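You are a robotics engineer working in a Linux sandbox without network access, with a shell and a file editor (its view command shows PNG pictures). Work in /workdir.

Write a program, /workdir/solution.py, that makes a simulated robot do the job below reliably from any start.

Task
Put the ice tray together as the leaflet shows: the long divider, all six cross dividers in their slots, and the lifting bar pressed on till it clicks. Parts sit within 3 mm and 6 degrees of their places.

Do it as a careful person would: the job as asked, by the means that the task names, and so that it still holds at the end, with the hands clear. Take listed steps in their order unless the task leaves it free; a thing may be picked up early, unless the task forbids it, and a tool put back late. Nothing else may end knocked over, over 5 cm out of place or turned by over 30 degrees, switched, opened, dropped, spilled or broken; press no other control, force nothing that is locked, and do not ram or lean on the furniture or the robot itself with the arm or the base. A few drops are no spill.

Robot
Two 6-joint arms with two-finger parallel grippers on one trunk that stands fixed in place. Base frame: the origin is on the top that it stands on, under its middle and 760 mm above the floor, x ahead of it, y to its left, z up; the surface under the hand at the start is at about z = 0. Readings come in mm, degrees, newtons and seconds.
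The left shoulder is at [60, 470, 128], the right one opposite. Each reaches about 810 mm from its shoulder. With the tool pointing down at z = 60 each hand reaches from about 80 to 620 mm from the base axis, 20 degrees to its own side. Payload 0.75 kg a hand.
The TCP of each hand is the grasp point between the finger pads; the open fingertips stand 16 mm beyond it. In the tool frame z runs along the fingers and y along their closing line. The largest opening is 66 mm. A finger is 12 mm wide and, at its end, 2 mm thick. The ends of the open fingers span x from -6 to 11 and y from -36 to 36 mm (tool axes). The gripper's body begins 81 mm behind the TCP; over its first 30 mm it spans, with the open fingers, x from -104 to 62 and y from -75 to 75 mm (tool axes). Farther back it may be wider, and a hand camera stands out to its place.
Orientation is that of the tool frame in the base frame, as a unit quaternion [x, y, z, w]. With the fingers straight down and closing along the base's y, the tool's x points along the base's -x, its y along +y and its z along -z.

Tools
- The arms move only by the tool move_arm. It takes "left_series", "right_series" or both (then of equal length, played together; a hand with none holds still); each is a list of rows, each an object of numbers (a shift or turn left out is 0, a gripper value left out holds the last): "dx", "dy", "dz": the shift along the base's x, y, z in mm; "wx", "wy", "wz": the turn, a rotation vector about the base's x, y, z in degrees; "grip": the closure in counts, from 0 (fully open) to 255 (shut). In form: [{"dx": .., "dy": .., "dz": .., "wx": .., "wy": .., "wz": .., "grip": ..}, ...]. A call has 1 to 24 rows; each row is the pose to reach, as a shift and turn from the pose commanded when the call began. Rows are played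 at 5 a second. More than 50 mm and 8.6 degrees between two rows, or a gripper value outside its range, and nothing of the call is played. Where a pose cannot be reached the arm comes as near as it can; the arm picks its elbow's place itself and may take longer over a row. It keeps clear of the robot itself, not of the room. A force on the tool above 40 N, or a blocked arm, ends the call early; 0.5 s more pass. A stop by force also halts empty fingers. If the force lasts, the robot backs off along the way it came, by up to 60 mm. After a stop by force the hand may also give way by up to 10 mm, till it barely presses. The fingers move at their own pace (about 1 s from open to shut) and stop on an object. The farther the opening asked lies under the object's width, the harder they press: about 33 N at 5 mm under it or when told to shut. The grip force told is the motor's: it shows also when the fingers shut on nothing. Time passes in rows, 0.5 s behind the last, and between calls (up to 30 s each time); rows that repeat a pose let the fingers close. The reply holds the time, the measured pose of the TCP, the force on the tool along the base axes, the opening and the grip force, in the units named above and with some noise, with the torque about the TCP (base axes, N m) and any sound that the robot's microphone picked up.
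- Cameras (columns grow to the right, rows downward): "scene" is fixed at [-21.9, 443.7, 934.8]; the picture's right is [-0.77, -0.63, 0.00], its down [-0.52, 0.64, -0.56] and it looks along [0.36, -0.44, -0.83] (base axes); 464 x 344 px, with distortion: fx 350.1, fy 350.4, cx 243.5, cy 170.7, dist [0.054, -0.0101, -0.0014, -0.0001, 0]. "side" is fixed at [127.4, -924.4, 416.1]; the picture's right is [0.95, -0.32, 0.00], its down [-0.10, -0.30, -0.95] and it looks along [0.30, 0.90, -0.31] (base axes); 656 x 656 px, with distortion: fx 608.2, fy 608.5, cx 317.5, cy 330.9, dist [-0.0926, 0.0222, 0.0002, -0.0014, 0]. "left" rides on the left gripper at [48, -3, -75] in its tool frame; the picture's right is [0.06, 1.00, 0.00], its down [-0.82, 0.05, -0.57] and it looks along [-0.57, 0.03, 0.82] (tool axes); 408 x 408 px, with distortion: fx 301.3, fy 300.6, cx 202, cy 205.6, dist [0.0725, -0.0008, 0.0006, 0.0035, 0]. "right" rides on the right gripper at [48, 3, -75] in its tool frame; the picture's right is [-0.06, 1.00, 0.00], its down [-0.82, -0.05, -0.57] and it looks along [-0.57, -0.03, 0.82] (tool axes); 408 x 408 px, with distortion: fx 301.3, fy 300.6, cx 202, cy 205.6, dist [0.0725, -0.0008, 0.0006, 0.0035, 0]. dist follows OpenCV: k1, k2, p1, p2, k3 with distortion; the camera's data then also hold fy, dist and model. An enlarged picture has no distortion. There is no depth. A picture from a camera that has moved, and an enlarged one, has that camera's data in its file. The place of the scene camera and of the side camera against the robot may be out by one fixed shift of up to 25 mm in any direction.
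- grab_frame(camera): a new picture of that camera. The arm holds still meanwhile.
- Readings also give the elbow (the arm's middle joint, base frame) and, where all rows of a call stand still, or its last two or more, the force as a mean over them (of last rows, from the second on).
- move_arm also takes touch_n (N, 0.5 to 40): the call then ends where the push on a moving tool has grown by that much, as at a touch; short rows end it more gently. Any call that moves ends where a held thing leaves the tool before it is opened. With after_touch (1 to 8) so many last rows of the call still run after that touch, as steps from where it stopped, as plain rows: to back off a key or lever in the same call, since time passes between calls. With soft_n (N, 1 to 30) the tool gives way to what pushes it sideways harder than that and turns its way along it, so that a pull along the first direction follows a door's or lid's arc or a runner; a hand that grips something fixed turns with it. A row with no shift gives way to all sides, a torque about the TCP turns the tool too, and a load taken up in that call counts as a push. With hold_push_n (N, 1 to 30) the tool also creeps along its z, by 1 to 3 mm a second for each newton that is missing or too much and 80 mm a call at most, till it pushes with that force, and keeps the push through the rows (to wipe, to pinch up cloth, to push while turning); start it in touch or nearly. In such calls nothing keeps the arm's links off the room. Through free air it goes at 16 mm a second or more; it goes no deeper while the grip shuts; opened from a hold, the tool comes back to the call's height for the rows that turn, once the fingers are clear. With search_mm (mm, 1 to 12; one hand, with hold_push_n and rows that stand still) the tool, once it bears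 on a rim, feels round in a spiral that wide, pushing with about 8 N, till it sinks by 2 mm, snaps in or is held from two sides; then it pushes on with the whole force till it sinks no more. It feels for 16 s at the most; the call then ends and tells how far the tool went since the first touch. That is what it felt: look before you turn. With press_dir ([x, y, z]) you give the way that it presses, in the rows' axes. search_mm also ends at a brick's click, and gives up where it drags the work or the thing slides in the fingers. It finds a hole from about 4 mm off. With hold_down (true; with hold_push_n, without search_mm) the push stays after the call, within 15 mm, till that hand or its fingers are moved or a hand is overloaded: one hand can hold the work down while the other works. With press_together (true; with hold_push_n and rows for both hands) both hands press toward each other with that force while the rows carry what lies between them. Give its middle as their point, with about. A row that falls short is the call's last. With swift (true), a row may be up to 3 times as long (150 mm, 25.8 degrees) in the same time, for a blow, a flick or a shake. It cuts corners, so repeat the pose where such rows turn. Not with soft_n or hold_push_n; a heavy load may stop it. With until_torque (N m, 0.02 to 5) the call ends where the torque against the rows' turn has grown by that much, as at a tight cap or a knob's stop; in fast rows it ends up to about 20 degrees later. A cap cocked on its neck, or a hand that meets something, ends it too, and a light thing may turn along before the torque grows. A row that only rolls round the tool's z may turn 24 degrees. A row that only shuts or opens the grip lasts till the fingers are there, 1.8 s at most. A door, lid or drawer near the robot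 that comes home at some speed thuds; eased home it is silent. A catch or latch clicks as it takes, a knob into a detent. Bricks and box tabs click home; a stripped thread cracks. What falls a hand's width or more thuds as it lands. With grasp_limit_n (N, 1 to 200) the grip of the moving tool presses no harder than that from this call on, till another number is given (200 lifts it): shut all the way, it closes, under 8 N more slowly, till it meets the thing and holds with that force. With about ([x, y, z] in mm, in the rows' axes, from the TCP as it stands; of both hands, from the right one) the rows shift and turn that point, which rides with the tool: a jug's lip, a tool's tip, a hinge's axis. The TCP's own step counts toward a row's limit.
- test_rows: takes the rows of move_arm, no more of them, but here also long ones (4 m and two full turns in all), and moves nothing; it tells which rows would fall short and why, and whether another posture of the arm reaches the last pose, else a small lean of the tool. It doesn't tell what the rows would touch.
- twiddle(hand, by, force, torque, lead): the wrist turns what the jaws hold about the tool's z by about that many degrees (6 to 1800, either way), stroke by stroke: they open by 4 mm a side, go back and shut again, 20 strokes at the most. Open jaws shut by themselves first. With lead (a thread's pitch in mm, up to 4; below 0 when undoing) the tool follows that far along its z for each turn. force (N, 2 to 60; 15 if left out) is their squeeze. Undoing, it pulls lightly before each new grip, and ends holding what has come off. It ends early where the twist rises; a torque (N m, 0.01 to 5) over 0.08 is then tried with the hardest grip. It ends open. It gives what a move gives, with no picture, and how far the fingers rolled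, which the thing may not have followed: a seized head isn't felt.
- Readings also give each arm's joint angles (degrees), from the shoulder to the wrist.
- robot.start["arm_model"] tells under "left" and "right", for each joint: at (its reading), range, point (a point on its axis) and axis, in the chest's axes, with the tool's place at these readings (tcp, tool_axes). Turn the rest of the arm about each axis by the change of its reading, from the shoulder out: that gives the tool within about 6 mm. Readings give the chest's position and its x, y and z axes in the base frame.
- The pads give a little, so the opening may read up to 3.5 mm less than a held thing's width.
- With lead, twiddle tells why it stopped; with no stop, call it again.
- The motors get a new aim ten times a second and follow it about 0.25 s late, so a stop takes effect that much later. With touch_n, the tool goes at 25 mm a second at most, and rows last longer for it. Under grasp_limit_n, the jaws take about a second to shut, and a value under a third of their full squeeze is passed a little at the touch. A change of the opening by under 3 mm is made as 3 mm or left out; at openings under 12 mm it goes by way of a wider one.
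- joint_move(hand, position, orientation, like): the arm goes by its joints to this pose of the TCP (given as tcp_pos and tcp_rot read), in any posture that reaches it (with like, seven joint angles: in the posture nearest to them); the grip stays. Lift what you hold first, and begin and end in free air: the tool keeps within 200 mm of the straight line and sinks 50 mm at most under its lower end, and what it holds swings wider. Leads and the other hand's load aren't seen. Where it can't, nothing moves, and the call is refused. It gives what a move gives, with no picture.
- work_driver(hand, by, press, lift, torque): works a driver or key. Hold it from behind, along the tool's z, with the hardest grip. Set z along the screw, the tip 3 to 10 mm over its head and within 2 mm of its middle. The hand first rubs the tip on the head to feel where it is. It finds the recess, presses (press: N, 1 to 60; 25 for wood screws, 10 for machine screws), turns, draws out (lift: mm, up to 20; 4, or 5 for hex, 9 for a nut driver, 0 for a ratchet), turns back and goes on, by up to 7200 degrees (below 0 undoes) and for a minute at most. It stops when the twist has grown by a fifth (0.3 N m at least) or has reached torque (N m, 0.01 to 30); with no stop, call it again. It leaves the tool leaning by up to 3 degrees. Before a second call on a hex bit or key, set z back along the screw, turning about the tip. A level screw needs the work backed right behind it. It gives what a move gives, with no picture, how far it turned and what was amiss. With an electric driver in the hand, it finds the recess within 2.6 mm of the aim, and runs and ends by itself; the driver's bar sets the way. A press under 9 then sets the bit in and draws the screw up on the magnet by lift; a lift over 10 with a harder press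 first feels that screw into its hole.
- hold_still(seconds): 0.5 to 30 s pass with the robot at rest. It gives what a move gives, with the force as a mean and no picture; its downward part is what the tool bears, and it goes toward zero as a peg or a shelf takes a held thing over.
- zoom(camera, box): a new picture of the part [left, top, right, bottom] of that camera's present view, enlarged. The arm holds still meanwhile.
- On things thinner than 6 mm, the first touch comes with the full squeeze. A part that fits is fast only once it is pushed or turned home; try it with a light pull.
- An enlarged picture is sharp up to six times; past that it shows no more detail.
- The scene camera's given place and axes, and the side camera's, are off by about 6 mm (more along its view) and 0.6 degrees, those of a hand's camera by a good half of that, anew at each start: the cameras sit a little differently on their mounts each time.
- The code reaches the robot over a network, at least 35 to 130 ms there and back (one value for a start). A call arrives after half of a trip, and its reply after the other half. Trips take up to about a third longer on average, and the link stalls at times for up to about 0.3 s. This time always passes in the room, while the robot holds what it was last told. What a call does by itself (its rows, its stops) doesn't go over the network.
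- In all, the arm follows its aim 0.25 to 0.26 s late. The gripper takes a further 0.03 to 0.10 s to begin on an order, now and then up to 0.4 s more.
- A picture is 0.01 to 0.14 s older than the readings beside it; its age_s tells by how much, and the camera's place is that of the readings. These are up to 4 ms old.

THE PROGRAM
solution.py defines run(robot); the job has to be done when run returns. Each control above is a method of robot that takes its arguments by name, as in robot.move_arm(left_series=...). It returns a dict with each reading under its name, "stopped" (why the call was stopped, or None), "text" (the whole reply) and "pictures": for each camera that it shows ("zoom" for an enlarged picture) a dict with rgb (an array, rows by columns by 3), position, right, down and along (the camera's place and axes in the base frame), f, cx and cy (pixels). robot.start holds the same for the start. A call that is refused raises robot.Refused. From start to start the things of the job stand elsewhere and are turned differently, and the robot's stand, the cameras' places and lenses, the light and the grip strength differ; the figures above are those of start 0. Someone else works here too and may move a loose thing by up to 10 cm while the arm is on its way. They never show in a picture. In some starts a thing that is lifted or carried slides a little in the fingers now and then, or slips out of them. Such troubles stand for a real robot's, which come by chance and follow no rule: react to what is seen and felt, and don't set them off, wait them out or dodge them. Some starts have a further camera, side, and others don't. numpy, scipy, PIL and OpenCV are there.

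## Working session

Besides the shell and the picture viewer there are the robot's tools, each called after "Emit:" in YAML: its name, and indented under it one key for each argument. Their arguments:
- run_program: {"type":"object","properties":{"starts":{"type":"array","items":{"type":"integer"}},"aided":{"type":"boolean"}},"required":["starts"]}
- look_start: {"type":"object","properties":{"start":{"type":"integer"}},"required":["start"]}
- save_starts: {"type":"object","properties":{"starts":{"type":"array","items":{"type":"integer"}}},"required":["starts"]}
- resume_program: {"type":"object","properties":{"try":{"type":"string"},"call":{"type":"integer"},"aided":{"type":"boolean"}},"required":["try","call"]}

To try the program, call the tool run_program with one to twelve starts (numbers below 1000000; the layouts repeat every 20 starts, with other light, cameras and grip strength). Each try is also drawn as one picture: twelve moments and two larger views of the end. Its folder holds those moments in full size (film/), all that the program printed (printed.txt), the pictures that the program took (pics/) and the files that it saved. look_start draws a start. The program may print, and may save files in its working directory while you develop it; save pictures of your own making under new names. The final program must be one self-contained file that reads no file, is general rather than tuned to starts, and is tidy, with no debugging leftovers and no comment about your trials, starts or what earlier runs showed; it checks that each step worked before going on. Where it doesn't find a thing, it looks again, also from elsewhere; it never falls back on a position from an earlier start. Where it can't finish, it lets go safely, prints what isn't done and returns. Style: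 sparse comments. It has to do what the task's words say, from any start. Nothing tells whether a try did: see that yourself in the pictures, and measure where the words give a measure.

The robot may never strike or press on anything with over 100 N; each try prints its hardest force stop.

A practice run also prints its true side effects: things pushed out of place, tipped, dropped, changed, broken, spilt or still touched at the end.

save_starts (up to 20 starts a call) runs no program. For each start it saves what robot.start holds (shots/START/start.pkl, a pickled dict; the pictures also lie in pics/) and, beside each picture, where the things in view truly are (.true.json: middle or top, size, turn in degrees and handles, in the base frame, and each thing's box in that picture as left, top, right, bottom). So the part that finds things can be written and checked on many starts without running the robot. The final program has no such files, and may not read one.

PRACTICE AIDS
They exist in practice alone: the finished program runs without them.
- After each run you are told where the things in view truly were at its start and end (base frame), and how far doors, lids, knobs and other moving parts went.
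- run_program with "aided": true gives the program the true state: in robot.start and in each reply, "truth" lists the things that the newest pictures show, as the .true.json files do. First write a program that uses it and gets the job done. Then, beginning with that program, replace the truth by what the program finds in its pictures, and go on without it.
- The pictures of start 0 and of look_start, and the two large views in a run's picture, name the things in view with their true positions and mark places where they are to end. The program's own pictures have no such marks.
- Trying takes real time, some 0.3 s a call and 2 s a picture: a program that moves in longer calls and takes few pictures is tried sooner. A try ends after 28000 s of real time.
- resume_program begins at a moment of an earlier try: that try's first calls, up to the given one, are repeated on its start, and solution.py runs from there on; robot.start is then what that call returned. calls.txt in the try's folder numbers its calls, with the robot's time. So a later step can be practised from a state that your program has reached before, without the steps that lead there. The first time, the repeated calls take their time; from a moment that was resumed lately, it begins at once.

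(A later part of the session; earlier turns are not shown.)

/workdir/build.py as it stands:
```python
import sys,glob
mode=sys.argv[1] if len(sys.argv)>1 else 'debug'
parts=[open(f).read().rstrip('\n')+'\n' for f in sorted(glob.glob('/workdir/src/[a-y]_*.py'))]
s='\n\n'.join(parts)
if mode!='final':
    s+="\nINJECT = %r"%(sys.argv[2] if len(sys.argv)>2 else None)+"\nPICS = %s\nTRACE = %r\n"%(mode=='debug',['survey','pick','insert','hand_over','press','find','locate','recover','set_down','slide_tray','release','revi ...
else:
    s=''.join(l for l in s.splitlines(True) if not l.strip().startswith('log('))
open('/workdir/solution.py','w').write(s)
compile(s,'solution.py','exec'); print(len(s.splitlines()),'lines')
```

```bash
cd /workdir && python3 build.py final && wc solution.py && awk 'length > 125' solution.py | head && python3 -m py_compile solution.py && grep -n "log(\|DEBUG\|debug\|pickle\|open(" solution.py | head -20
```

```text
1777 lines
 1777 10211 84299 solution.py
311:        self.log = np.log(cv2.GaussianBlur(image, (0, 0), 0.7) + 15)
312:        r, g, b = cv2.split(np.log(cv2.GaussianBlur(image, (0, 0), 1.0) + 8))
883:    def open(self, width):
1097:                    arm.open(66)
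1228:            arm.open(66)
1324:        arm.open(24)
1339:        arm.open(24)
1408:        arm.open(wide if roomy else grasp.opening)
1415:        arm.open(grasp.opening)
1475:        arm.open(part.grasp.opening + 6)
1486:        giver.open(grasp.opening)
1590:        arm.open(36)
1604:        arm.open(part.grasp.opening)
1651:                arm.open(arm.gap + 16)
```

```bash
cd /workdir && sed -n 1,420p solution.py
```

```text
"""Assembles the ice tray: long divider, six cross dividers, lifting bar.

One hand carries a part while the other hand's camera watches. Edge models of
the parts are fitted to the pictures, and the carrying hand is steered by that.
Units: mm, degrees, newtons.
"""
import itertools

import cv2
import numpy as np
from scipy.spatial.transform import Rotation

X, Y, Z = np.eye(3)
DOWN = np.diag([-1.0, 1.0, -1.0])
RAD = np.pi / 180


# ---------------------------------------------------------------- poses

def rot(vector):
    return cv2.Rodrigues(np.asarray(vector, float) * RAD)[0]


def rotvec(R):
    return Rotation.from_matrix(R).as_rotvec(degrees=True)


def pose(p=(0, 0, 0), R=None):
    T = np.eye(4)
    T[:3, 3] = p
    if R is not None:
        T[:3, :3] = R
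    return T


def inv(T):
    return pose(-T[:3, :3].T @ T[:3, 3], T[:3, :3].T)


def twist(v):
    return pose(v[:3], rot(v[3:]))


def untwist(T):
    return np.r_[T[:3, 3], rotvec(T[:3, :3])]


def adjoint(T):
    """Carries a small twist from the frame T into the frame that T is given in."""
    R = T[:3, :3]
    return np.block([[R, RAD * np.cross(T[:3, 3], R.T).T], [np.zeros((3, 3)), R]])


def apply(T, points):
    return np.asarray(points, float) @ T[:3, :3].T + T[:3, 3]


def flat(x, y, yaw, z=0.0):
    return pose((x, y, z), rot(Z * yaw))


def raised(T, height):
    return pose(Z * height) @ T


def heading(v):
    return np.degrees(np.arctan2(v[1], v[0]))


def wrap(angle, period=360.0):
    return (angle + period / 2) % period - period / 2


def unit(v):
    return v / np.maximum(np.linalg.norm(v, axis=-1, keepdims=True), 1e-9)


norm = np.linalg.norm


# ---------------------------------------------------------------- shapes

PALE, BLUE, RED, WOOD, ANY = range(5)


class Shape:
    """Edges to look for, convex solids that hide them, and points on the faces."""

    def __init__(self):
        self.edges, self.solids, self.skin = [], [], []

    def edge(self, a, b, colour, radius=0.0, out=(0, 0, 0), cone=-1.0):
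        """A rounded edge shows as an outline only where that faces within cone of out."""
        for side in (1, -1) if radius else (0,):
            self.edges.append(np.r_[a, b, radius * side, out, cone, colour])

    def slab(self, x0, x1, low, high, y0, y1, T):
        """A solid between x0 and x1 under the line high and over the line low."""
        planes = [(-1, 0, 0, x0), (1, 0, 0, -x1), (0, -1, 0, y0), (0, 1, 0, -y1)]
        for (z0, z1), sign in ((low, -1), (high, 1)):
            slope = (z1 - z0) / (x1 - x0)
            planes.append(sign * np.array([-slope, 0, 1, slope * x0 - z0]) / np.hypot(slope, 1))
        self.solids.append(np.array(planes, float) @ inv(T))

    def box(self, low, high, T=np.eye(4)):
        self.slab(low[0], high[0], (low[2],) * 2, (high[2],) * 2, low[1], high[1], T)

    def prism(self, outline, y0, y1, colour, T=np.eye(4), faces=(0, 1), skin=0.0):
        """An outline in x and z, drawn out along y."""
        P = np.array(outline, float)
        sides = list(zip(P, np.roll(P, -1, 0)))
        for a, b in sides:
            for y in np.array([y0, y1])[list(faces)]:
                self.edge(apply(T, (a[0], y, a[1])), apply(T, (b[0], y, b[1])), colour)
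            self.edge(apply(T, (a[0], y0, a[1])), apply(T, (a[0], y1, a[1])), colour)
        cuts = np.unique(P[:, 0].round(4))
        for x0, x1 in zip(cuts, cuts[1:]):
            lines = sorted((tuple(a[1] + (b[1] - a[1]) * (np.array([x0, x1]) - a[0]) / (b[0] - a[0]))
                            for a, b in sides if min(a[0], b[0]) < (x0 + x1) / 2 < max(a[0], b[0])), key=sum)
            for low, high in zip(lines[::2], lines[1::2]):
                self.slab(x0, x1, low, high, y0, y1, T)
        if skin:
            ring = P.astype(np.float32)
            for x in np.arange(P[:, 0].min() + 2, P[:, 0].max(), skin):
                for z in np.arange(P[:, 1].min() + 2, P[:, 1].max(), skin):
                    if cv2.pointPolygonTest(ring, (x, z), True) > 1.4:
                        self.skin += [(x, y0, z, colour, *-Y), (x, y1, z, colour, *Y)]

    def rounded_box(self, low, high, r, colour, T=np.eye(4)):
        corner = np.array([low, high], float) + [[r], [-r]]
        for axis in range(3):
            j, k = (axis + 1) % 3, (axis + 2) % 3
            for m in (0, 1):
                for n in (0, 1):
                    ends, out = corner.copy(), np.zeros(3)
                    ends[:, j], ends[:, k] = corner[m, j], corner[n, k]
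                    out[j], out[k] = 2 * m - 1, 2 * n - 1
                    self.edge(*apply(T, ends), colour, r, T[:3, :3] @ unit(out), 0.7)
        self.box(corner[0] - 0.65 * r, corner[1] + 0.65 * r, T)

    def frustum(self, tip, base, colour):
        """A solid between two rectangles, each given by its corners in order."""
        corners = np.vstack([tip, base])
        planes = []
        for face in [(0, 1, 2), (4, 5, 6)] + [(k, (k + 1) % 4, k + 4) for k in range(4)]:
            a, b, c = corners[list(face)]
            normal = unit(np.cross(b - a, c - a))
            normal *= np.sign(normal @ (a - corners.mean(0)))
            planes.append(np.r_[normal, -normal @ a])
        self.solids.append(planes)
        for k in range(4):
            self.edge(tip[k], tip[(k + 1) % 4], colour)
            self.edge(tip[k], base[k], colour)

    def done(self, spacing=1.5, favour=0.0):
        """Spreads points along the edges; favour gives short edges more than their share."""
        self.edges, self.solids = np.array(self.edges).reshape(-1, 12), np.array(self.solids, np.float32)
        self.skin = np.array(self.skin).reshape(-1, 7)
        length = norm(self.edges[:, 3:6] - self.edges[:, :3], axis=1)
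        share = (20 / np.maximum(length, 10)) ** favour * np.where(self.edges[:, 11] == ANY, 0.4, 1)
        counts = np.maximum((length / spacing * share).round().astype(int), 1)
        self.owner = np.repeat(np.arange(len(counts)), counts)
        along, edges = np.concatenate([[]] + [(np.arange(n) + 0.5) / n for n in counts]), self.edges[self.owner]
        self.points = edges[:, :3] + (edges[:, 3:6] - edges[:, :3]) * along[:, None]
        self.span = (length / counts)[self.owner]
        return self


def mirrored(half):
    return half + [(-x, z) for x, z in half[::-1]]


def rectangle(x0, x1, y0, y1):
    return [(x0, y0), (x1, y0), (x1, y1), (x0, y1)]


# Each thing has its origin under its middle, x along its length and z up.
FLOOR = 4.0
SLOTS = (np.arange(6) - 2.5) * 34
RACK_SLOTS = (np.arange(6) - 2.5) * 38


def tray_shape():
    s = Shape()
    walls = [(121.8, 49.6, 44.15, 48.3, SLOTS), (49.6, 121.8, 115.1, 120.1, [0])] * 2
    for k, (length, rim, front, wall, slots) in enumerate(walls):
        T = flat(0, 0, 90 * k)
        s.edge(*apply(T, [(5 - length, rim, 34.8), (length - 5, rim, 34.8)]), PALE, 1.2, Z, -0.1)
        s.box((-length, rim - 0.85, 0), (length, rim + 0.85, 35.6), T)
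        for x in slots:
            for side in (1, -1):
                inner, outer = x + 1.75 * side, x + 5.1 * side
                rib = [(inner, FLOOR), (outer, FLOOR), (outer, 33.7), (inner, 28.4)]
                s.prism(rib, front, wall, PALE, T, faces=(0,))
                s.edge(*apply(T, [(outer, wall, 33.7), (inner, wall, 28.4)]), PALE)
    s.box((-121.8, -49.6, 0), (121.8, 49.6, FLOOR - 0.3))
    return s.done()


def long_shape():
    half = [(114.5, 0), (119.5, 5), (119.5, 42), (110.7, 42), (108.2, 37.3), (108.2, 34)]
    for x in SLOTS[:2:-1]:
        half += [(x + 3.5, 34), (x + 1.75, 30), (x + 1.75, 17), (x - 1.75, 17), (x - 1.75, 30), (x - 3.5, 34)]
    s = Shape()
    s.prism(mirrored(half), -1.5, 1.5, PALE, skin=6)
    return s.done()


def cross_shape():
    half = [(1.85, 17.2), (1.85, 4.5), (4, 0), (42.6, 0), (47.3, 4.8), (47.3, 44.5), (44.5, 47.7),
            (10.3, 47.7), (7.5, 42.7), (7.5, 26.7)]
    s = Shape()
    s.prism(mirrored(half), -1.5, 1.5, BLUE, skin=5)
    return s.done()


def bar_shape():
    s = Shape()
    s.prism(mirrored([(1.7, 6), (1.7, 3.5), (3.7, 0), (6, 0), (6, 10.1)]), -108, 108, ANY, flat(0, 0, 90))
    s.box((-108, -6, 6), (108, 6, 10.1))
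    s.rounded_box((-43.9, -6, 8), (43.9, 6, 36), 3, RED)
    for x in np.arange(-38, 39, 5):
        s.skin += [(x, 6 * k, z, RED, *Y * k) for k in (1, -1) for z in (15, 20, 26, 32)] + [(x, 0, 36, RED, *Z)]
    return s.done(1.2, 0.55)


def rack_shape():
    s = Shape()
    s.rounded_box((-120, -60, 0), (120, 60, 10), 1.9, WOOD)
    for x in RACK_SLOTS:
        for x0 in (x + 2, x - 7.8):
            s.prism(rectangle(x0, x0 + 5.8, 10, 21.2), -44.6, 44.6, WOOD)
    return s.done(2.5)


def board_shape():
    s = Shape()
    s.rounded_box((-130, -60, 0), (130, 60, 10), 1.9, WOOD)
    for y0 in (31.9, 22.2):
        s.prism(rectangle(-90, 90, 10, 21.2), y0, y0 + 5.9, WOOD)
    s.prism(rectangle(-72, 72, 10, 21.6), -31.4, -28.6, WOOD)
    return s.done(2.5)


def finger_shape(side):
    s = Shape()
    tip = np.c_[rectangle(-1.8, 8.2, 0.33 * side, 1.8 * side), [16] * 4]
    base = np.c_[rectangle(-13.8, 21.35, 1.66 * side, 20 * side), [-40] * 4]
    s.frustum(tip, base, ANY)
    s.box((-20, min(3 * side, 28 * side), -81), (27, max(3 * side, 28 * side), -42))
    return s.done(0.4)


def palm_shape():
    s = Shape()
    s.box((-60, -75, -140), (62, 75, -88))
    return s.done()


# ---------------------------------------------------------------- pictures

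class Node:
    """A frame that rides on its parent and may carry a shape."""
    depth_error = 0.0  # how much more than usual one picture may misjudge its distance

    def __init__(self, T=np.eye(4), parent=None, shape=None, name=""):
        self.T, self.parent, self.shape, self.name = np.array(T), parent, shape, name

    def world(self):
        return self.T if self.parent is None else self.parent.world() @ self.T

    def rides_on(self, node):
        return self is node or (self.parent is not None and self.parent.rides_on(node))

    def attach(self, parent):
        T = self.world()
        self.parent, self.T = parent, T if parent is None else inv(parent.world()) @ T

    def motion(self, frame):
        """How a nudge moves this node, as a twist of the given frame."""
        return adjoint(inv(frame) @ self.world())

    def nudge(self, step):
        self.T = self.T @ twist(step)


def ramp(x, a, b):
    return np.clip((x - a) / (b - a), 0, 1)


def sample(image, uv):
    """Bilinear look-up at an array of pixel positions with shape (n, m, 2)."""
    uv = uv.astype(np.float32)
    return cv2.remap(image, uv[..., 0], uv[..., 1], cv2.INTER_LINEAR, borderMode=cv2.BORDER_REPLICATE)


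def camera_pose(picture):
    u, _, vt = np.linalg.svd(np.array([picture[k] for k in ("right", "down", "along")], float).T)
    return pose(picture["position"], u @ vt)


class View:
    """An undistorted picture with its colour classes and edge maps."""
    BINS = 12

    def __init__(self, picture, camera):
        self.camera, self.rgb = camera, np.asarray(picture["rgb"])
        self.f, self.centre = picture["f"], np.array([picture["cx"], picture["cy"]]) - 0.5
        self.size = np.array(self.rgb.shape[1::-1])
        image = self.rgb.astype(np.float32)
        self.log = np.log(cv2.GaussianBlur(image, (0, 0), 0.7) + 15)
        r, g, b = cv2.split(np.log(cv2.GaussianBlur(image, (0, 0), 1.0) + 8))
        warm, cool = r - g, b - g
        blue = ramp(cool, -0.08, -0.01) * ramp(cool - warm, -0.04, 0.06)
        hue = (np.exp(warm) - 1) / np.maximum(np.exp(warm) - np.exp(cool), 1e-3)
        red = ramp(warm, 0.25, 0.4) * ramp(hue, 0.64, 0.76)
        wood = ramp(warm, 0.05, 0.14) * ramp(-cool, 0.1, 0.2) * (1 - red)
        lit = ramp(np.maximum(np.maximum(r, g), b), 3.7, 4.1)
        green = ramp(-warm, 0.0, 0.08) * (1 - blue)
        pale = (1 - green) * (1 - blue) * (1 - red) * (1 - 0.8 * ramp(warm - cool, 0.5, 0.7)) * lit
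        self.colours = [pale, blue, red, wood, np.ones_like(lit)]
        self.near = [cv2.dilate(c, np.ones((5, 5), np.uint8)) for c in self.colours]
        self.near[RED] *= cv2.dilate(1 - red, np.ones((5, 5), np.uint8))
        self.clear, self._distances = np.ones(lit.shape, np.uint8), {}

    def eye(self):
        return self.camera.world()[:3, 3]

    def project(self, points):
        P = apply(inv(self.camera.world()), points)
        return P[..., :2] / np.maximum(P[..., 2:], 1.0) * self.f + self.centre, P[..., 2]

    def shows(self, uv, depth, margin=3):
        ij = np.clip(uv + 0.5, 0, self.size - 1).astype(int)
        inside = np.all((uv >= margin) & (uv < self.size - 1 - margin), axis=-1) & (depth > 15)
        return inside & (self.clear[ij[..., 1], ij[..., 0]] > 0)

    def blank(self, points):
        """Leaves out what lies within the outline of these points."""
        uv, depth = self.project(points)
        if depth.min() > 5:
            cv2.fillConvexPoly(self.clear, cv2.convexHull(uv.round().astype(np.int32)), 0)
            self._distances = {}

    def blank_edges(self, sight):
        """Leaves out the edges that a known body accounts for."""
        for uv in sight.pixels()[0][sight.borne_out() > 0.5] if len(sight.P) else ():
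            cv2.circle(self.clear, tuple(uv.round().astype(int)), 2, 0, -1)
        self._distances = {}

    def distances(self, colour):
        """Per direction, the distance to the nearest edge that borders on this colour."""
        if colour not in self._distances:
            smooth = cv2.GaussianBlur(self.log, (0, 0), 0.7)
            gx, gy = cv2.Sobel(smooth, -1, 1, 0) / 8, cv2.Sobel(smooth, -1, 0, 1) / 8
            xx, xy, yy = (gx * gx).sum(2), (gx * gy).sum(2), (gy * gy).sum(2)
            angle, size = 0.5 * np.arctan2(2 * xy, xx - yy), np.sqrt(xx + yy)
            grid = np.dstack(np.meshgrid(np.arange(self.size[0]), np.arange(self.size[1])))
            step = np.dstack([np.cos(angle), np.sin(angle)])
            ridge = (size >= sample(size, grid + step)) & (size >= sample(size, grid - step))
            ridge &= (size > max(0.03, 3 * np.median(size))) & (self.near[colour] > 0.4) & (self.clear > 0)
            maps = []
            for k in range(self.BINS):
                own = ridge & (np.abs(wrap(angle - k * np.pi / self.BINS, np.pi)) < 0.27)
                maps.append(np.minimum(cv2.distanceTransform((~own).astype(np.uint8), cv2.DIST_L2, 3), 99))
            self._distances[colour] = np.array(maps)
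        return self._distances[colour]

    def rectangles(self, image, patch, area, masks, count=3):
        """The likeliest level patches (length, width, height) of a map within area, as poses on the table."""
        pitch, (x0, x1, y0, y1), (*size, height) = 4.0, area, patch
        xs, ys = (np.arange(a - 160, b + 160, pitch) for a, b in ((x0, x1), (y0, y1)))
        points = np.dstack(np.meshgrid(xs, ys, [height], indexing="ij"))
        uv, depth = self.project(points)
        seen = self.shows(uv, depth)
        seen[seen] = ~hidden(self.eye(), 1.3 * points[seen] - 0.3 * self.eye(), masks)
        plan = (sample(image, uv) * 2 - 1) * seen
        reach = int(np.hypot(*size) / 2 / pitch) + 5
        grid = np.dstack(np.mgrid[-reach:reach + 1, -reach:reach + 1]) * pitch
        yaws, scores = np.arange(0, 180, 5), []
        for yaw in yaws:
            out = (np.abs(grid @ rot(Z * yaw)[:2, :2]) - np.array(size) / 2).max(2)
            inside, ring = out < 0, (out > 2) & (out < 16)
            kernel = inside / inside.sum() - 0.8 * ring / ring.sum()
            scores.append(cv2.filter2D(plan.astype(np.float32), -1, kernel, borderType=cv2.BORDER_CONSTANT))
        scores = np.array(scores) * ((xs >= x0) & (xs <= x1))[:, None] * ((ys >= y0) & (ys <= y1))
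        found = []
        for _ in range(count):
            k, i, j = np.unravel_index(scores.argmax(), scores.shape)
            if scores[k, i, j] < 0.3:
                break
            found.append(flat(xs[i], ys[j], yaws[k]))
            near = np.hypot(*np.meshgrid(xs - xs[i], ys - ys[j], indexing="ij")) < 25
            scores[(np.abs(wrap(yaws - yaws[k], 180)) < 25)[:, None, None] & near] = 0
        return found


def clearance(points, bodies):
    """About how far these points keep from the solids of the bodies."""
    gaps = [np.inf]
    for body in bodies:
        planes = body.shape.solids
        gaps.append((planes[..., :3] @ apply(inv(body.world()), points).T + planes[..., 3:]).max(1).min())
    return min(gaps)


def hidden(eye, points, bodies):
    """Which points lie behind a solid of these bodies."""
    result = np.zeros(len(points), bool)
    for body in bodies if len(points) else ():
        back, planes = inv(body.world()), body.shape.solids
        c, P = apply(back, eye).astype(np.float32), apply(back, points).astype(np.float32)
        start = planes[..., :3] @ c + planes[..., 3] + 0.08
        rate = ((P - c) @ planes[..., :3].reshape(-1, 3).T).reshape(len(P), -1, 6)
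        t = -start / np.where(np.abs(rate) < 1e-6, np.float32(1e-6), rate)
        enter = np.maximum(np.where(rate < 0, t, 0).max(2), 0)
        leave = np.minimum(np.where(rate >= 0, t, 1).min(2), 1)
        result |= (enter < leave).any(1)
    return result
```

```bash
cd /workdir && sed -n 420,800p solution.py
```

```text
class Sight:
    """The edge and face points of one body that one view should show."""

    def __init__(self, view, body, scene, count=300):
        self.view, self.body = view, body
        shape, T, eye = body.shape, body.world(), view.eye()
        edges = shape.edges[shape.owner]
        tangent = unit(edges[:, 3:6] - edges[:, :3])
        side = unit(np.cross(tangent, shape.points - apply(inv(T), eye))) * np.sign(edges[:, 6:7])
        P = shape.points + side * np.abs(edges[:, 6:7])
        uv, depth = view.project(apply(T, P))
        step = norm(view.project(apply(T, P + 0.1 * tangent))[0] - uv, axis=1) * 10
        keep = np.flatnonzero(view.shows(uv, depth) & ((side * edges[:, 7:10]).sum(1) >= edges[:, 10])
                              & (step * shape.span > 0.7) & (step * depth > 0.25 * view.f))
        keep = keep[::max(1, len(keep) // (3 * count))]
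        keep = keep[~hidden(eye, apply(T, P[keep]), scene)]
        if len(keep) > count:
            keep = keep[np.linspace(0, len(keep) - 1, count).astype(int)]
        self.P, self.tangent, self.colour = P[keep], tangent[keep], edges[keep, 11].astype(int)
        self.extent = np.clip(shape.span[keep], 1.5, 4.5).sum()
        facing = (unit(apply(inv(T), eye) - shape.skin[:, :3]) * shape.skin[:, 4:]).sum(1) > 0.25
        skin = shape.skin[facing & view.shows(*view.project(apply(T, shape.skin[:, :3])))]
        self.skin = skin[~hidden(eye, apply(T, skin[:, :3]), scene)]

    def pixels(self):
        T = self.body.world()
        uv = self.view.project(apply(T, self.P))[0]
        d = unit(self.view.project(apply(T, self.P + 0.1 * self.tangent))[0] - uv)
        return uv, np.c_[-d[:, 1], d[:, 0]]

    def jacobian(self, node, P):
        """Pixel shift of body points per mm and degree of the node's own axes."""
        C, T, W = self.view.camera.world(), node.world(), apply(self.body.world(), P)
        Q = apply(inv(C), W)
        D = np.zeros((len(W), 2, 3))
        D[:, 0, 0] = D[:, 1, 1] = 1
        D[:, :, 2] = -Q[:, :2] / Q[:, 2:]
        D = D * (self.view.f / Q[:, 2])[:, None, None] @ C[:3, :3].T
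        return np.dstack([D @ T[:3, :3], RAD * np.cross((W - T[:3, 3])[:, None], D) @ T[:3, :3]])

    def peaks(self, reach):
        """Offsets and weights of the picture's edges along each point's normal."""
        uv, normal = self.pixels()
        offsets = np.arange(-reach - 1, reach + 1.1, 0.5)
        line = uv[:, None] + offsets[None, :, None] * normal[:, None]
        side = np.c_[normal[:, 1], -normal[:, 0]][:, None] * 1.2
        profile = sum(sample(self.view.log, line + k * side) for k in (-1, 0, 1)) / 3
        size = norm(profile[:, 2:] - profile[:, :-2], axis=2)
        a, b, c = size[:, :-2], size[:, 1:-1], size[:, 2:]
        at = offsets[2:-2] + 0.25 * (a - c) / np.minimum(a - 2 * b + c, -1e-9)
        weight = np.where((b >= a) & (b > c) & (b > 0.02), b * b / (b * b + 0.06 ** 2), 0)
        line = line[:, 2:-2]
        for colour in np.unique(self.colour):
            own = self.colour == colour
            least = 0.05 if colour == RED else 0.25
            weight[own] *= least + (1 - least) * sample(self.view.near[colour], line[own])
        return np.clip(at, -reach - 1, reach + 1), weight * self.view.shows(line, np.array(99), 1)

    def borne_out(self):
        """For each expected edge point, how well the picture has an edge there."""
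        at, weight = self.peaks(2)
        return (ramp(weight, 0.1, 0.4) * ramp(-np.abs(at), -1.6, -0.7)).max(1)

    def filled(self):
        """For each expected face point, how well the picture has its colour there."""
        uv = self.view.project(apply(self.body.world(), self.skin[:, :3]))[0]
        return sample(self.view.colours[int(self.skin[0, 3])], uv[None])[0] if len(uv) else np.zeros(0)


class Fit:
    """Moves a node till the edges of the bodies on it lie on those of the pictures."""

    def __init__(self, views, node, bodies, scene, spread):
        self.views, self.node, self.bodies, self.scene = views, node, bodies, scene
        self.prior, self.spread, self.firmness = node.T.copy(), spread, np.linalg.inv(spread)
        self.information, self.pull = np.zeros((6, 6)), np.zeros(6)

    def sights(self, count):
        found = [Sight(view, body, self.scene, count) for view in self.views for body in self.bodies]
        return [s for s in found if len(s.P) >= 4]

    def offset(self):
        return untwist(inv(self.prior) @ self.node.T)

    def search(self, seed, rounds=8, draws=1000):
        """Narrows a cloud of guesses down on the best match, from far off."""
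        random, spread = np.random.default_rng(seed), self.spread
        for turn in range(rounds):
            if turn % 3 == 0:
                sights = self.sights(max(50, 240 // len(self.bodies)))
            if not sights:
                break
            steps = random.standard_normal((draws, 6)) @ np.linalg.cholesky(spread).T
            steps[0] = 0
            score, total, widest = np.zeros(draws), 0, 0
            for s in sights:
                uv, normal = s.pixels()
                moves = self.moves(s, s.P, steps)
                width = np.clip(0.4 * np.median((moves[:100] * normal).sum(2).std(0)), 1.2, 12)
                ij = np.clip(uv + moves + 0.5, 0, s.view.size - 1).astype(int)
                bins = np.round(np.arctan2(normal[:, 1], normal[:, 0]) / np.pi * View.BINS).astype(int) % View.BINS
                for colour in np.unique(s.colour):
                    own = s.colour == colour
                    d = s.view.distances(colour)[bins[own], ij[:, own, 1], ij[:, own, 0]]
                    score += (1 / (1 + (d / width) ** 2)).sum(1)
                if len(s.skin) > 3:
                    P = s.skin[::1 + len(s.skin) // 60, :3]
                    at = s.view.project(apply(s.body.world(), P))[0] + self.moves(s, P, steps)
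                    score += sample(s.view.colours[int(s.skin[0, 3])], at).mean(1) * 0.5 * len(uv)
                total, widest = total + len(uv), max(widest, width)
            away = self.offset() + steps
            score = score / total - 0.004 * (away @ self.firmness * away).sum(1)
            best = steps[np.argsort(-score)[:draws // 25]]
            weights = np.linspace(1, 0.1, len(best)) ** 2
            spread = 1.3 * np.cov(best.T, aweights=weights) + 0.08 * spread
            self.node.nudge(np.average(best, 0, weights))
            if widest < 1.3 and turn:
                break

    def moves(self, sight, P, steps):
        return (steps @ sight.jacobian(self.node, P).reshape(-1, 6).T).reshape(len(steps), -1, 2)

    def refine(self, widths=(3, 2, 2, 1.3, 1, 0.8, 0.7, 0.7)):
        """Pulls the edges home; returns how well the pictures bear the bodies out, from 0 to 1."""
        for turn, width in enumerate(widths):
            if turn % 4 == 0:
                sights = self.sights(max(120, 400 // len(self.bodies)))
            H, g = np.zeros((6, 6)), np.zeros(6)
            # neighbouring points share their errors, so many count for less than their number
            share = min(0.5, 70 / max(1, sum(len(s.P) for s in sights)))
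            for s in sights:
                at, weight = s.peaks(int(2.5 * width + 1))
                weight = weight * np.exp(-0.5 * (at / width) ** 2)
                total = weight.sum(1)
                residual = (weight * at).sum(1) / np.maximum(total, 1e-9)
                w = total / (total + 0.25) * share / (0.5 * width) ** 2
                J = (s.jacobian(self.node, s.P) * s.pixels()[1][:, :, None]).sum(1)
                H, g = H + J.T @ (J * w[:, None]), g + J.T @ (w * residual)
            step = np.linalg.solve(H + self.firmness, g - self.firmness @ self.offset())
            self.node.nudge(step)
            self.information, self.pull = H, g - H @ step
        if not sights:
            return 0.0
        edges = np.concatenate([s.borne_out() for s in sights]).mean()
        faces = np.concatenate([s.filled() for s in sights])
        filled = ramp(faces.mean(), 0.2, 0.7) if len(faces) > 8 else 1
        if len(self.bodies) > 1:  # faces in each other's shade lose their colour
            filled = max(filled, ramp(edges, 0.6, 0.72))
        return edges * (1 + filled) / 2 * ramp(sum(s.extent for s in sights) / len(self.views), 15, 60)


# ---------------------------------------------------------------- belief

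class Belief:
    """A Kalman filter over the poses of the things, the camera mounts and the joints' offsets."""

    def __init__(self):
        self.nodes, self.covariance, self.scene = [], np.zeros((0, 0)), []

    def block(self, node):
        if node not in self.nodes:
            self.nodes.append(node)
            self.covariance = np.pad(self.covariance, (0, 6))
        k = 6 * self.nodes.index(node)
        return slice(k, k + 6)

    def doubt(self, node, sigma):
        k = self.block(node)
        self.covariance[k, k] += np.diag(np.square(sigma))

    def reset(self, node, sigma):
        k = self.block(node)
        self.covariance[k], self.covariance[:, k] = 0, 0
        self.doubt(node, sigma)

    def relation(self, node, other):
        """How nudges of all nodes move the one node against the other."""
        signs = [int(node.rides_on(n)) - int(other.rides_on(n)) for n in self.nodes]
        return np.hstack([sign * n.motion(node.world()) if sign else np.zeros((6, 6))
                          for sign, n in zip(signs, self.nodes)])

    def spread(self, node, other):
        H = self.relation(node, other)
        return H @ self.covariance @ H.T

    def match(self, views, node, bodies, good=0.8, tries=3, slack=0.0, scene=None):
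        """The best fit of the bodies in the pictures: its quality, the node's pose and the fit."""
        spread = 2 * self.spread(node, views[0].camera) + np.diag(np.square(np.array([1, 1, 1, .3, .3, .3]) + slack))
        scene = list(dict.fromkeys((scene or self.scene) + bodies))
        prior, best = node.T, (-1.0, node.T, None)
        for seed in range(tries + 1):
            fit = Fit(views, node, bodies, scene, spread)
            if seed:
                fit.search(seed)
            quality, away = fit.refine(), fit.offset()
            quality -= 0.004 * min(away @ fit.firmness @ away, 100)
            if quality > best[0]:
                best = quality, node.T, fit
            node.T = prior
            if seed and best[0] > good:
                break
        return best

    def accept(self, T, fit, vague=0.0):
        """Takes a fit in as a measurement of its node against the camera."""
        node, view = fit.node, fit.views[0]
        noise = np.linalg.inv(fit.information + 1e-4 * np.eye(6))
        seen = untwist(inv(node.T) @ T) + noise @ fit.pull
        ray = np.r_[apply(inv(node.world()), view.eye()), 0, 0, 0]
        ray = 0.002 * ray + node.depth_error * unit(ray)
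        noise = noise + np.diag(np.array([0.15, 0.15, 0.15, 0.1, 0.1, 0.1]) + vague) ** 2 + np.outer(ray, ray)
        H = self.relation(node, view.camera)
        gain = np.linalg.solve(H @ self.covariance @ H.T + noise, H @ self.covariance).T
        for n, step in zip(self.nodes, (gain @ seen).reshape(-1, 6)):
            n.nudge(step)
        rest = np.eye(len(gain)) - gain @ H
        self.covariance = rest @ self.covariance @ rest.T + gain @ noise @ gain.T

    def measure(self, view, node, bodies=None, slack=None, vague=0.0):
        """Updates the node from a picture; slack is how far it may have been shifted unnoticed."""
        bodies = bodies or [node]
        best = self.match([view], node, bodies, 0.8 if len(bodies) > 1 else 0.87)
        if best[0] < 0.62 and slack is not None:
            wider = self.match([view], node, bodies, tries=5, slack=slack)
            if wider[0] > max(0.6, best[0] + 0.1):
                best = wider
                self.doubt(node, slack)
        if best[0] >= 0.5:
            self.accept(*best[1:], vague)
        return best[0] >= 0.5


# ---------------------------------------------------------------- arms

JOINTS = [0, 1, 3, 4, 5, 6]
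KEYS = ("dx", "dy", "dz", "wx", "wy", "wz")


class Trouble(Exception):
    pass


class Knock(Trouble):
    pass


class Chain(Node):
    """An arm's joints; as a node it stands at the tool, and a nudge changes the joints' offsets."""

    def __init__(self, model, chest):
        super().__init__()
        self.home = np.array(model["at"])[JOINTS]
        self.limits = np.array(model["range"])[JOINTS]
        self.points = np.array(model["point"])[JOINTS] + chest
        self.axes = unit(np.array(model["axis"])[JOINTS])
        u, _, vt = np.linalg.svd(np.array(model["tool_axes"]).T)
        self.rest = pose(np.array(model["tcp"]) + chest, u @ vt)
        self.q, self.offsets = self.home.copy(), np.zeros(6)

    def links(self, q):
        """The tool's pose, and a point and the axis of each joint."""
        R, p, points, axes = np.eye(3), np.zeros(3), [], []
        for point, axis, angle in zip(self.points, self.axes, q - self.home):
            points.append(R @ point + p)
            axes.append(R @ axis)
            R = R @ rot(axis * angle)
            p = points[-1] - R @ point
        return pose(p, R) @ self.rest, np.array(points), np.array(axes)

    def forward(self, q):
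        return self.links(q)[0]

    def jacobian(self, q):
        T, points, axes = self.links(q)
        return T, np.vstack([np.cross(axes, T[:3, 3] - points).T * RAD, axes.T])

    def solve(self, T, q):
        q = np.array(q, float)
        for _ in range(40):
            now, J = self.jacobian(q)
            error = np.r_[T[:3, 3] - now[:3, 3], rotvec(T[:3, :3] @ now[:3, :3].T)]
            if np.abs(error).max() < 0.01:
                return q
            step = np.linalg.solve(J.T @ J + 1e-4 * np.eye(6), J.T @ error)
            q += step * min(1.0, 25 / np.abs(step).max())
        return None

    def reach(self, T, margin=5.0):
        """The readings at which the tool truly has this pose, elbow up; None if they are out of range."""
        wrist = apply(T @ inv(self.rest), self.points[4]) - self.points[0]
        turn = wrap(heading(wrist) - heading(self.points[4] - self.points[0]))
        q = np.array([self.home[0] + turn * self.axes[0, 2], 0, 90, 0, 80, 0])
        q[5] = heading(self.forward(q)[:3, :3].T @ T[:3, 0]) * np.sign(self.axes[5] @ self.rest[:3, 2])
        q = self.solve(T, q)
        if q is None or norm(wrist[:2]) < 130:
            return None
        q = wrap(q - self.offsets)
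        return q if self.allows(q, margin) else None

    def allows(self, q, margin):
        inside = np.all(q >= self.limits[:, 0] + margin) and np.all(q <= self.limits[:, 1] - margin)
        return inside and min(q[2], q[4]) > 8 + margin

    def motion(self, frame):
        T, J = self.jacobian(self.q + self.offsets)
        return adjoint(inv(frame) @ pose(T[:3, 3])) @ J

    def nudge(self, step):
        self.offsets = self.offsets + step
        self.T = self.forward(self.q + self.offsets)


class Arm:
    """Moves by the joints, each commanded past its goal by what its friction holds back."""
    LAG = np.array([[-0.17, -1.8, -0.9, -0.15, -0.25, -0.2], [0.17, -0.3, 0.0, 0.15, 0.3, 0.2]])
    STILL = np.array([0.07, 0.1, 0.15, 0.2, 0.2, 0.25])

    def __init__(self, robot, side, belief):
        self.robot, self.side, self.belief = robot, side, belief
        self.tool = Chain(robot.start["arm_model"][side], np.array(robot.start["chest position"]))
        self.jaws = Node(parent=self.tool)
        self.fingers = [Node(parent=self.jaws, shape=finger_shape(k)) for k in (1, -1)]
        self.bodies = self.fingers + [Node(parent=self.tool, shape=palm_shape())]
        self.read(robot.start)
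        self.lens = robot.start["pictures"][side]
        self.mount = inv(self.tool.T) @ camera_pose(self.lens)
        self.camera = Node(self.mount, self.tool)
        self.command, self.in_step, self.lags, self.heard = self.tool.q.copy(), False, [], ""
        belief.scene += self.bodies
        belief.reset(self.tool, [1.3, 1.0, 1.3, 2.5, 2.5, 3.0])
        belief.reset(self.camera, [3, 3, 3, 0.35, 0.35, 0.35])

    def track(self, T, near):
        """Takes in the tool's pose as the motors tell it, with the joints at about these angles."""
        tool, q = self.tool, self.tool.solve(T, near)
        q = near if q is None or np.abs(q - near).max() > 3 else q
        travel = np.abs(q - tool.q).max()
        tool.q = q
        tool.nudge(0)
        if travel > 0.4:
            self.belief.doubt(tool, [min(0.25, 0.03 + 0.005 * travel)] * 6)

    def read(self, reply):
        side = self.side
        self.track(pose(reply[side + "_tcp_pos"], Rotation.from_quat(reply[side + "_tcp_rot"]).as_matrix()),
                   np.array(reply[side + "_joint angles"])[JOINTS])
        self.gap, self.force = reply[side + "_finger_gap"], np.array(reply[side + "_contact_force"])
        for finger, k in zip(self.fingers, (1, -1)):
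            finger.T = pose(Y * k * self.gap / 2)

    def lag(self, q):
        """Command minus reading for each joint near q, when it has run down and when it has run up."""
        total, weight = 0.02 * self.LAG, np.full((2, 6), 0.02)
        for age, (at, way, lag) in enumerate(self.lags[::-1]):
            w = np.array([way < 0, way > 0]) * np.exp(-0.5 * (norm((at - q)[1:3]) / 12) ** 2) * 0.97 ** age
            total, weight = total + w * lag, weight + w
        return total / weight

    def play(self, commands, grip=None):
        """Runs through these joint commands."""
        path = [self.command]
        for q in commands:
            step = untwist(inv(self.tool.forward(path[-1])) @ self.tool.forward(q))
            path += list(np.linspace(path[-1], q, 2 + int(max(norm(step[:3]) / 45, norm(step[3:]) / 7.8)))[1:])
        for k in range(1, len(path), 24):
            start, rows = self.tool.forward(self.command), []
            for T in map(self.tool.forward, path[k:k + 24]):
                step = np.r_[T[:3, 3] - start[:3, 3], rotvec(T[:3, :3] @ start[:3, :3].T)]
                rows.append(dict(zip(KEYS, map(float, step)), **({} if grip is None else {"grip": grip})))
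            self.command = path[k:k + 24][-1]
            self.check(self.robot.move_arm(**{self.side + "_series": rows}))

    def check(self, reply):
        self.read(reply)
        self.in_step &= not reply["stopped"]
        self.heard += str(reply.get("heard", ""))
        if reply["stopped"]:
            self.command = self.tool.q + self.lag(self.tool.q).mean(0)
            if "left the tool" in reply["stopped"]:
```

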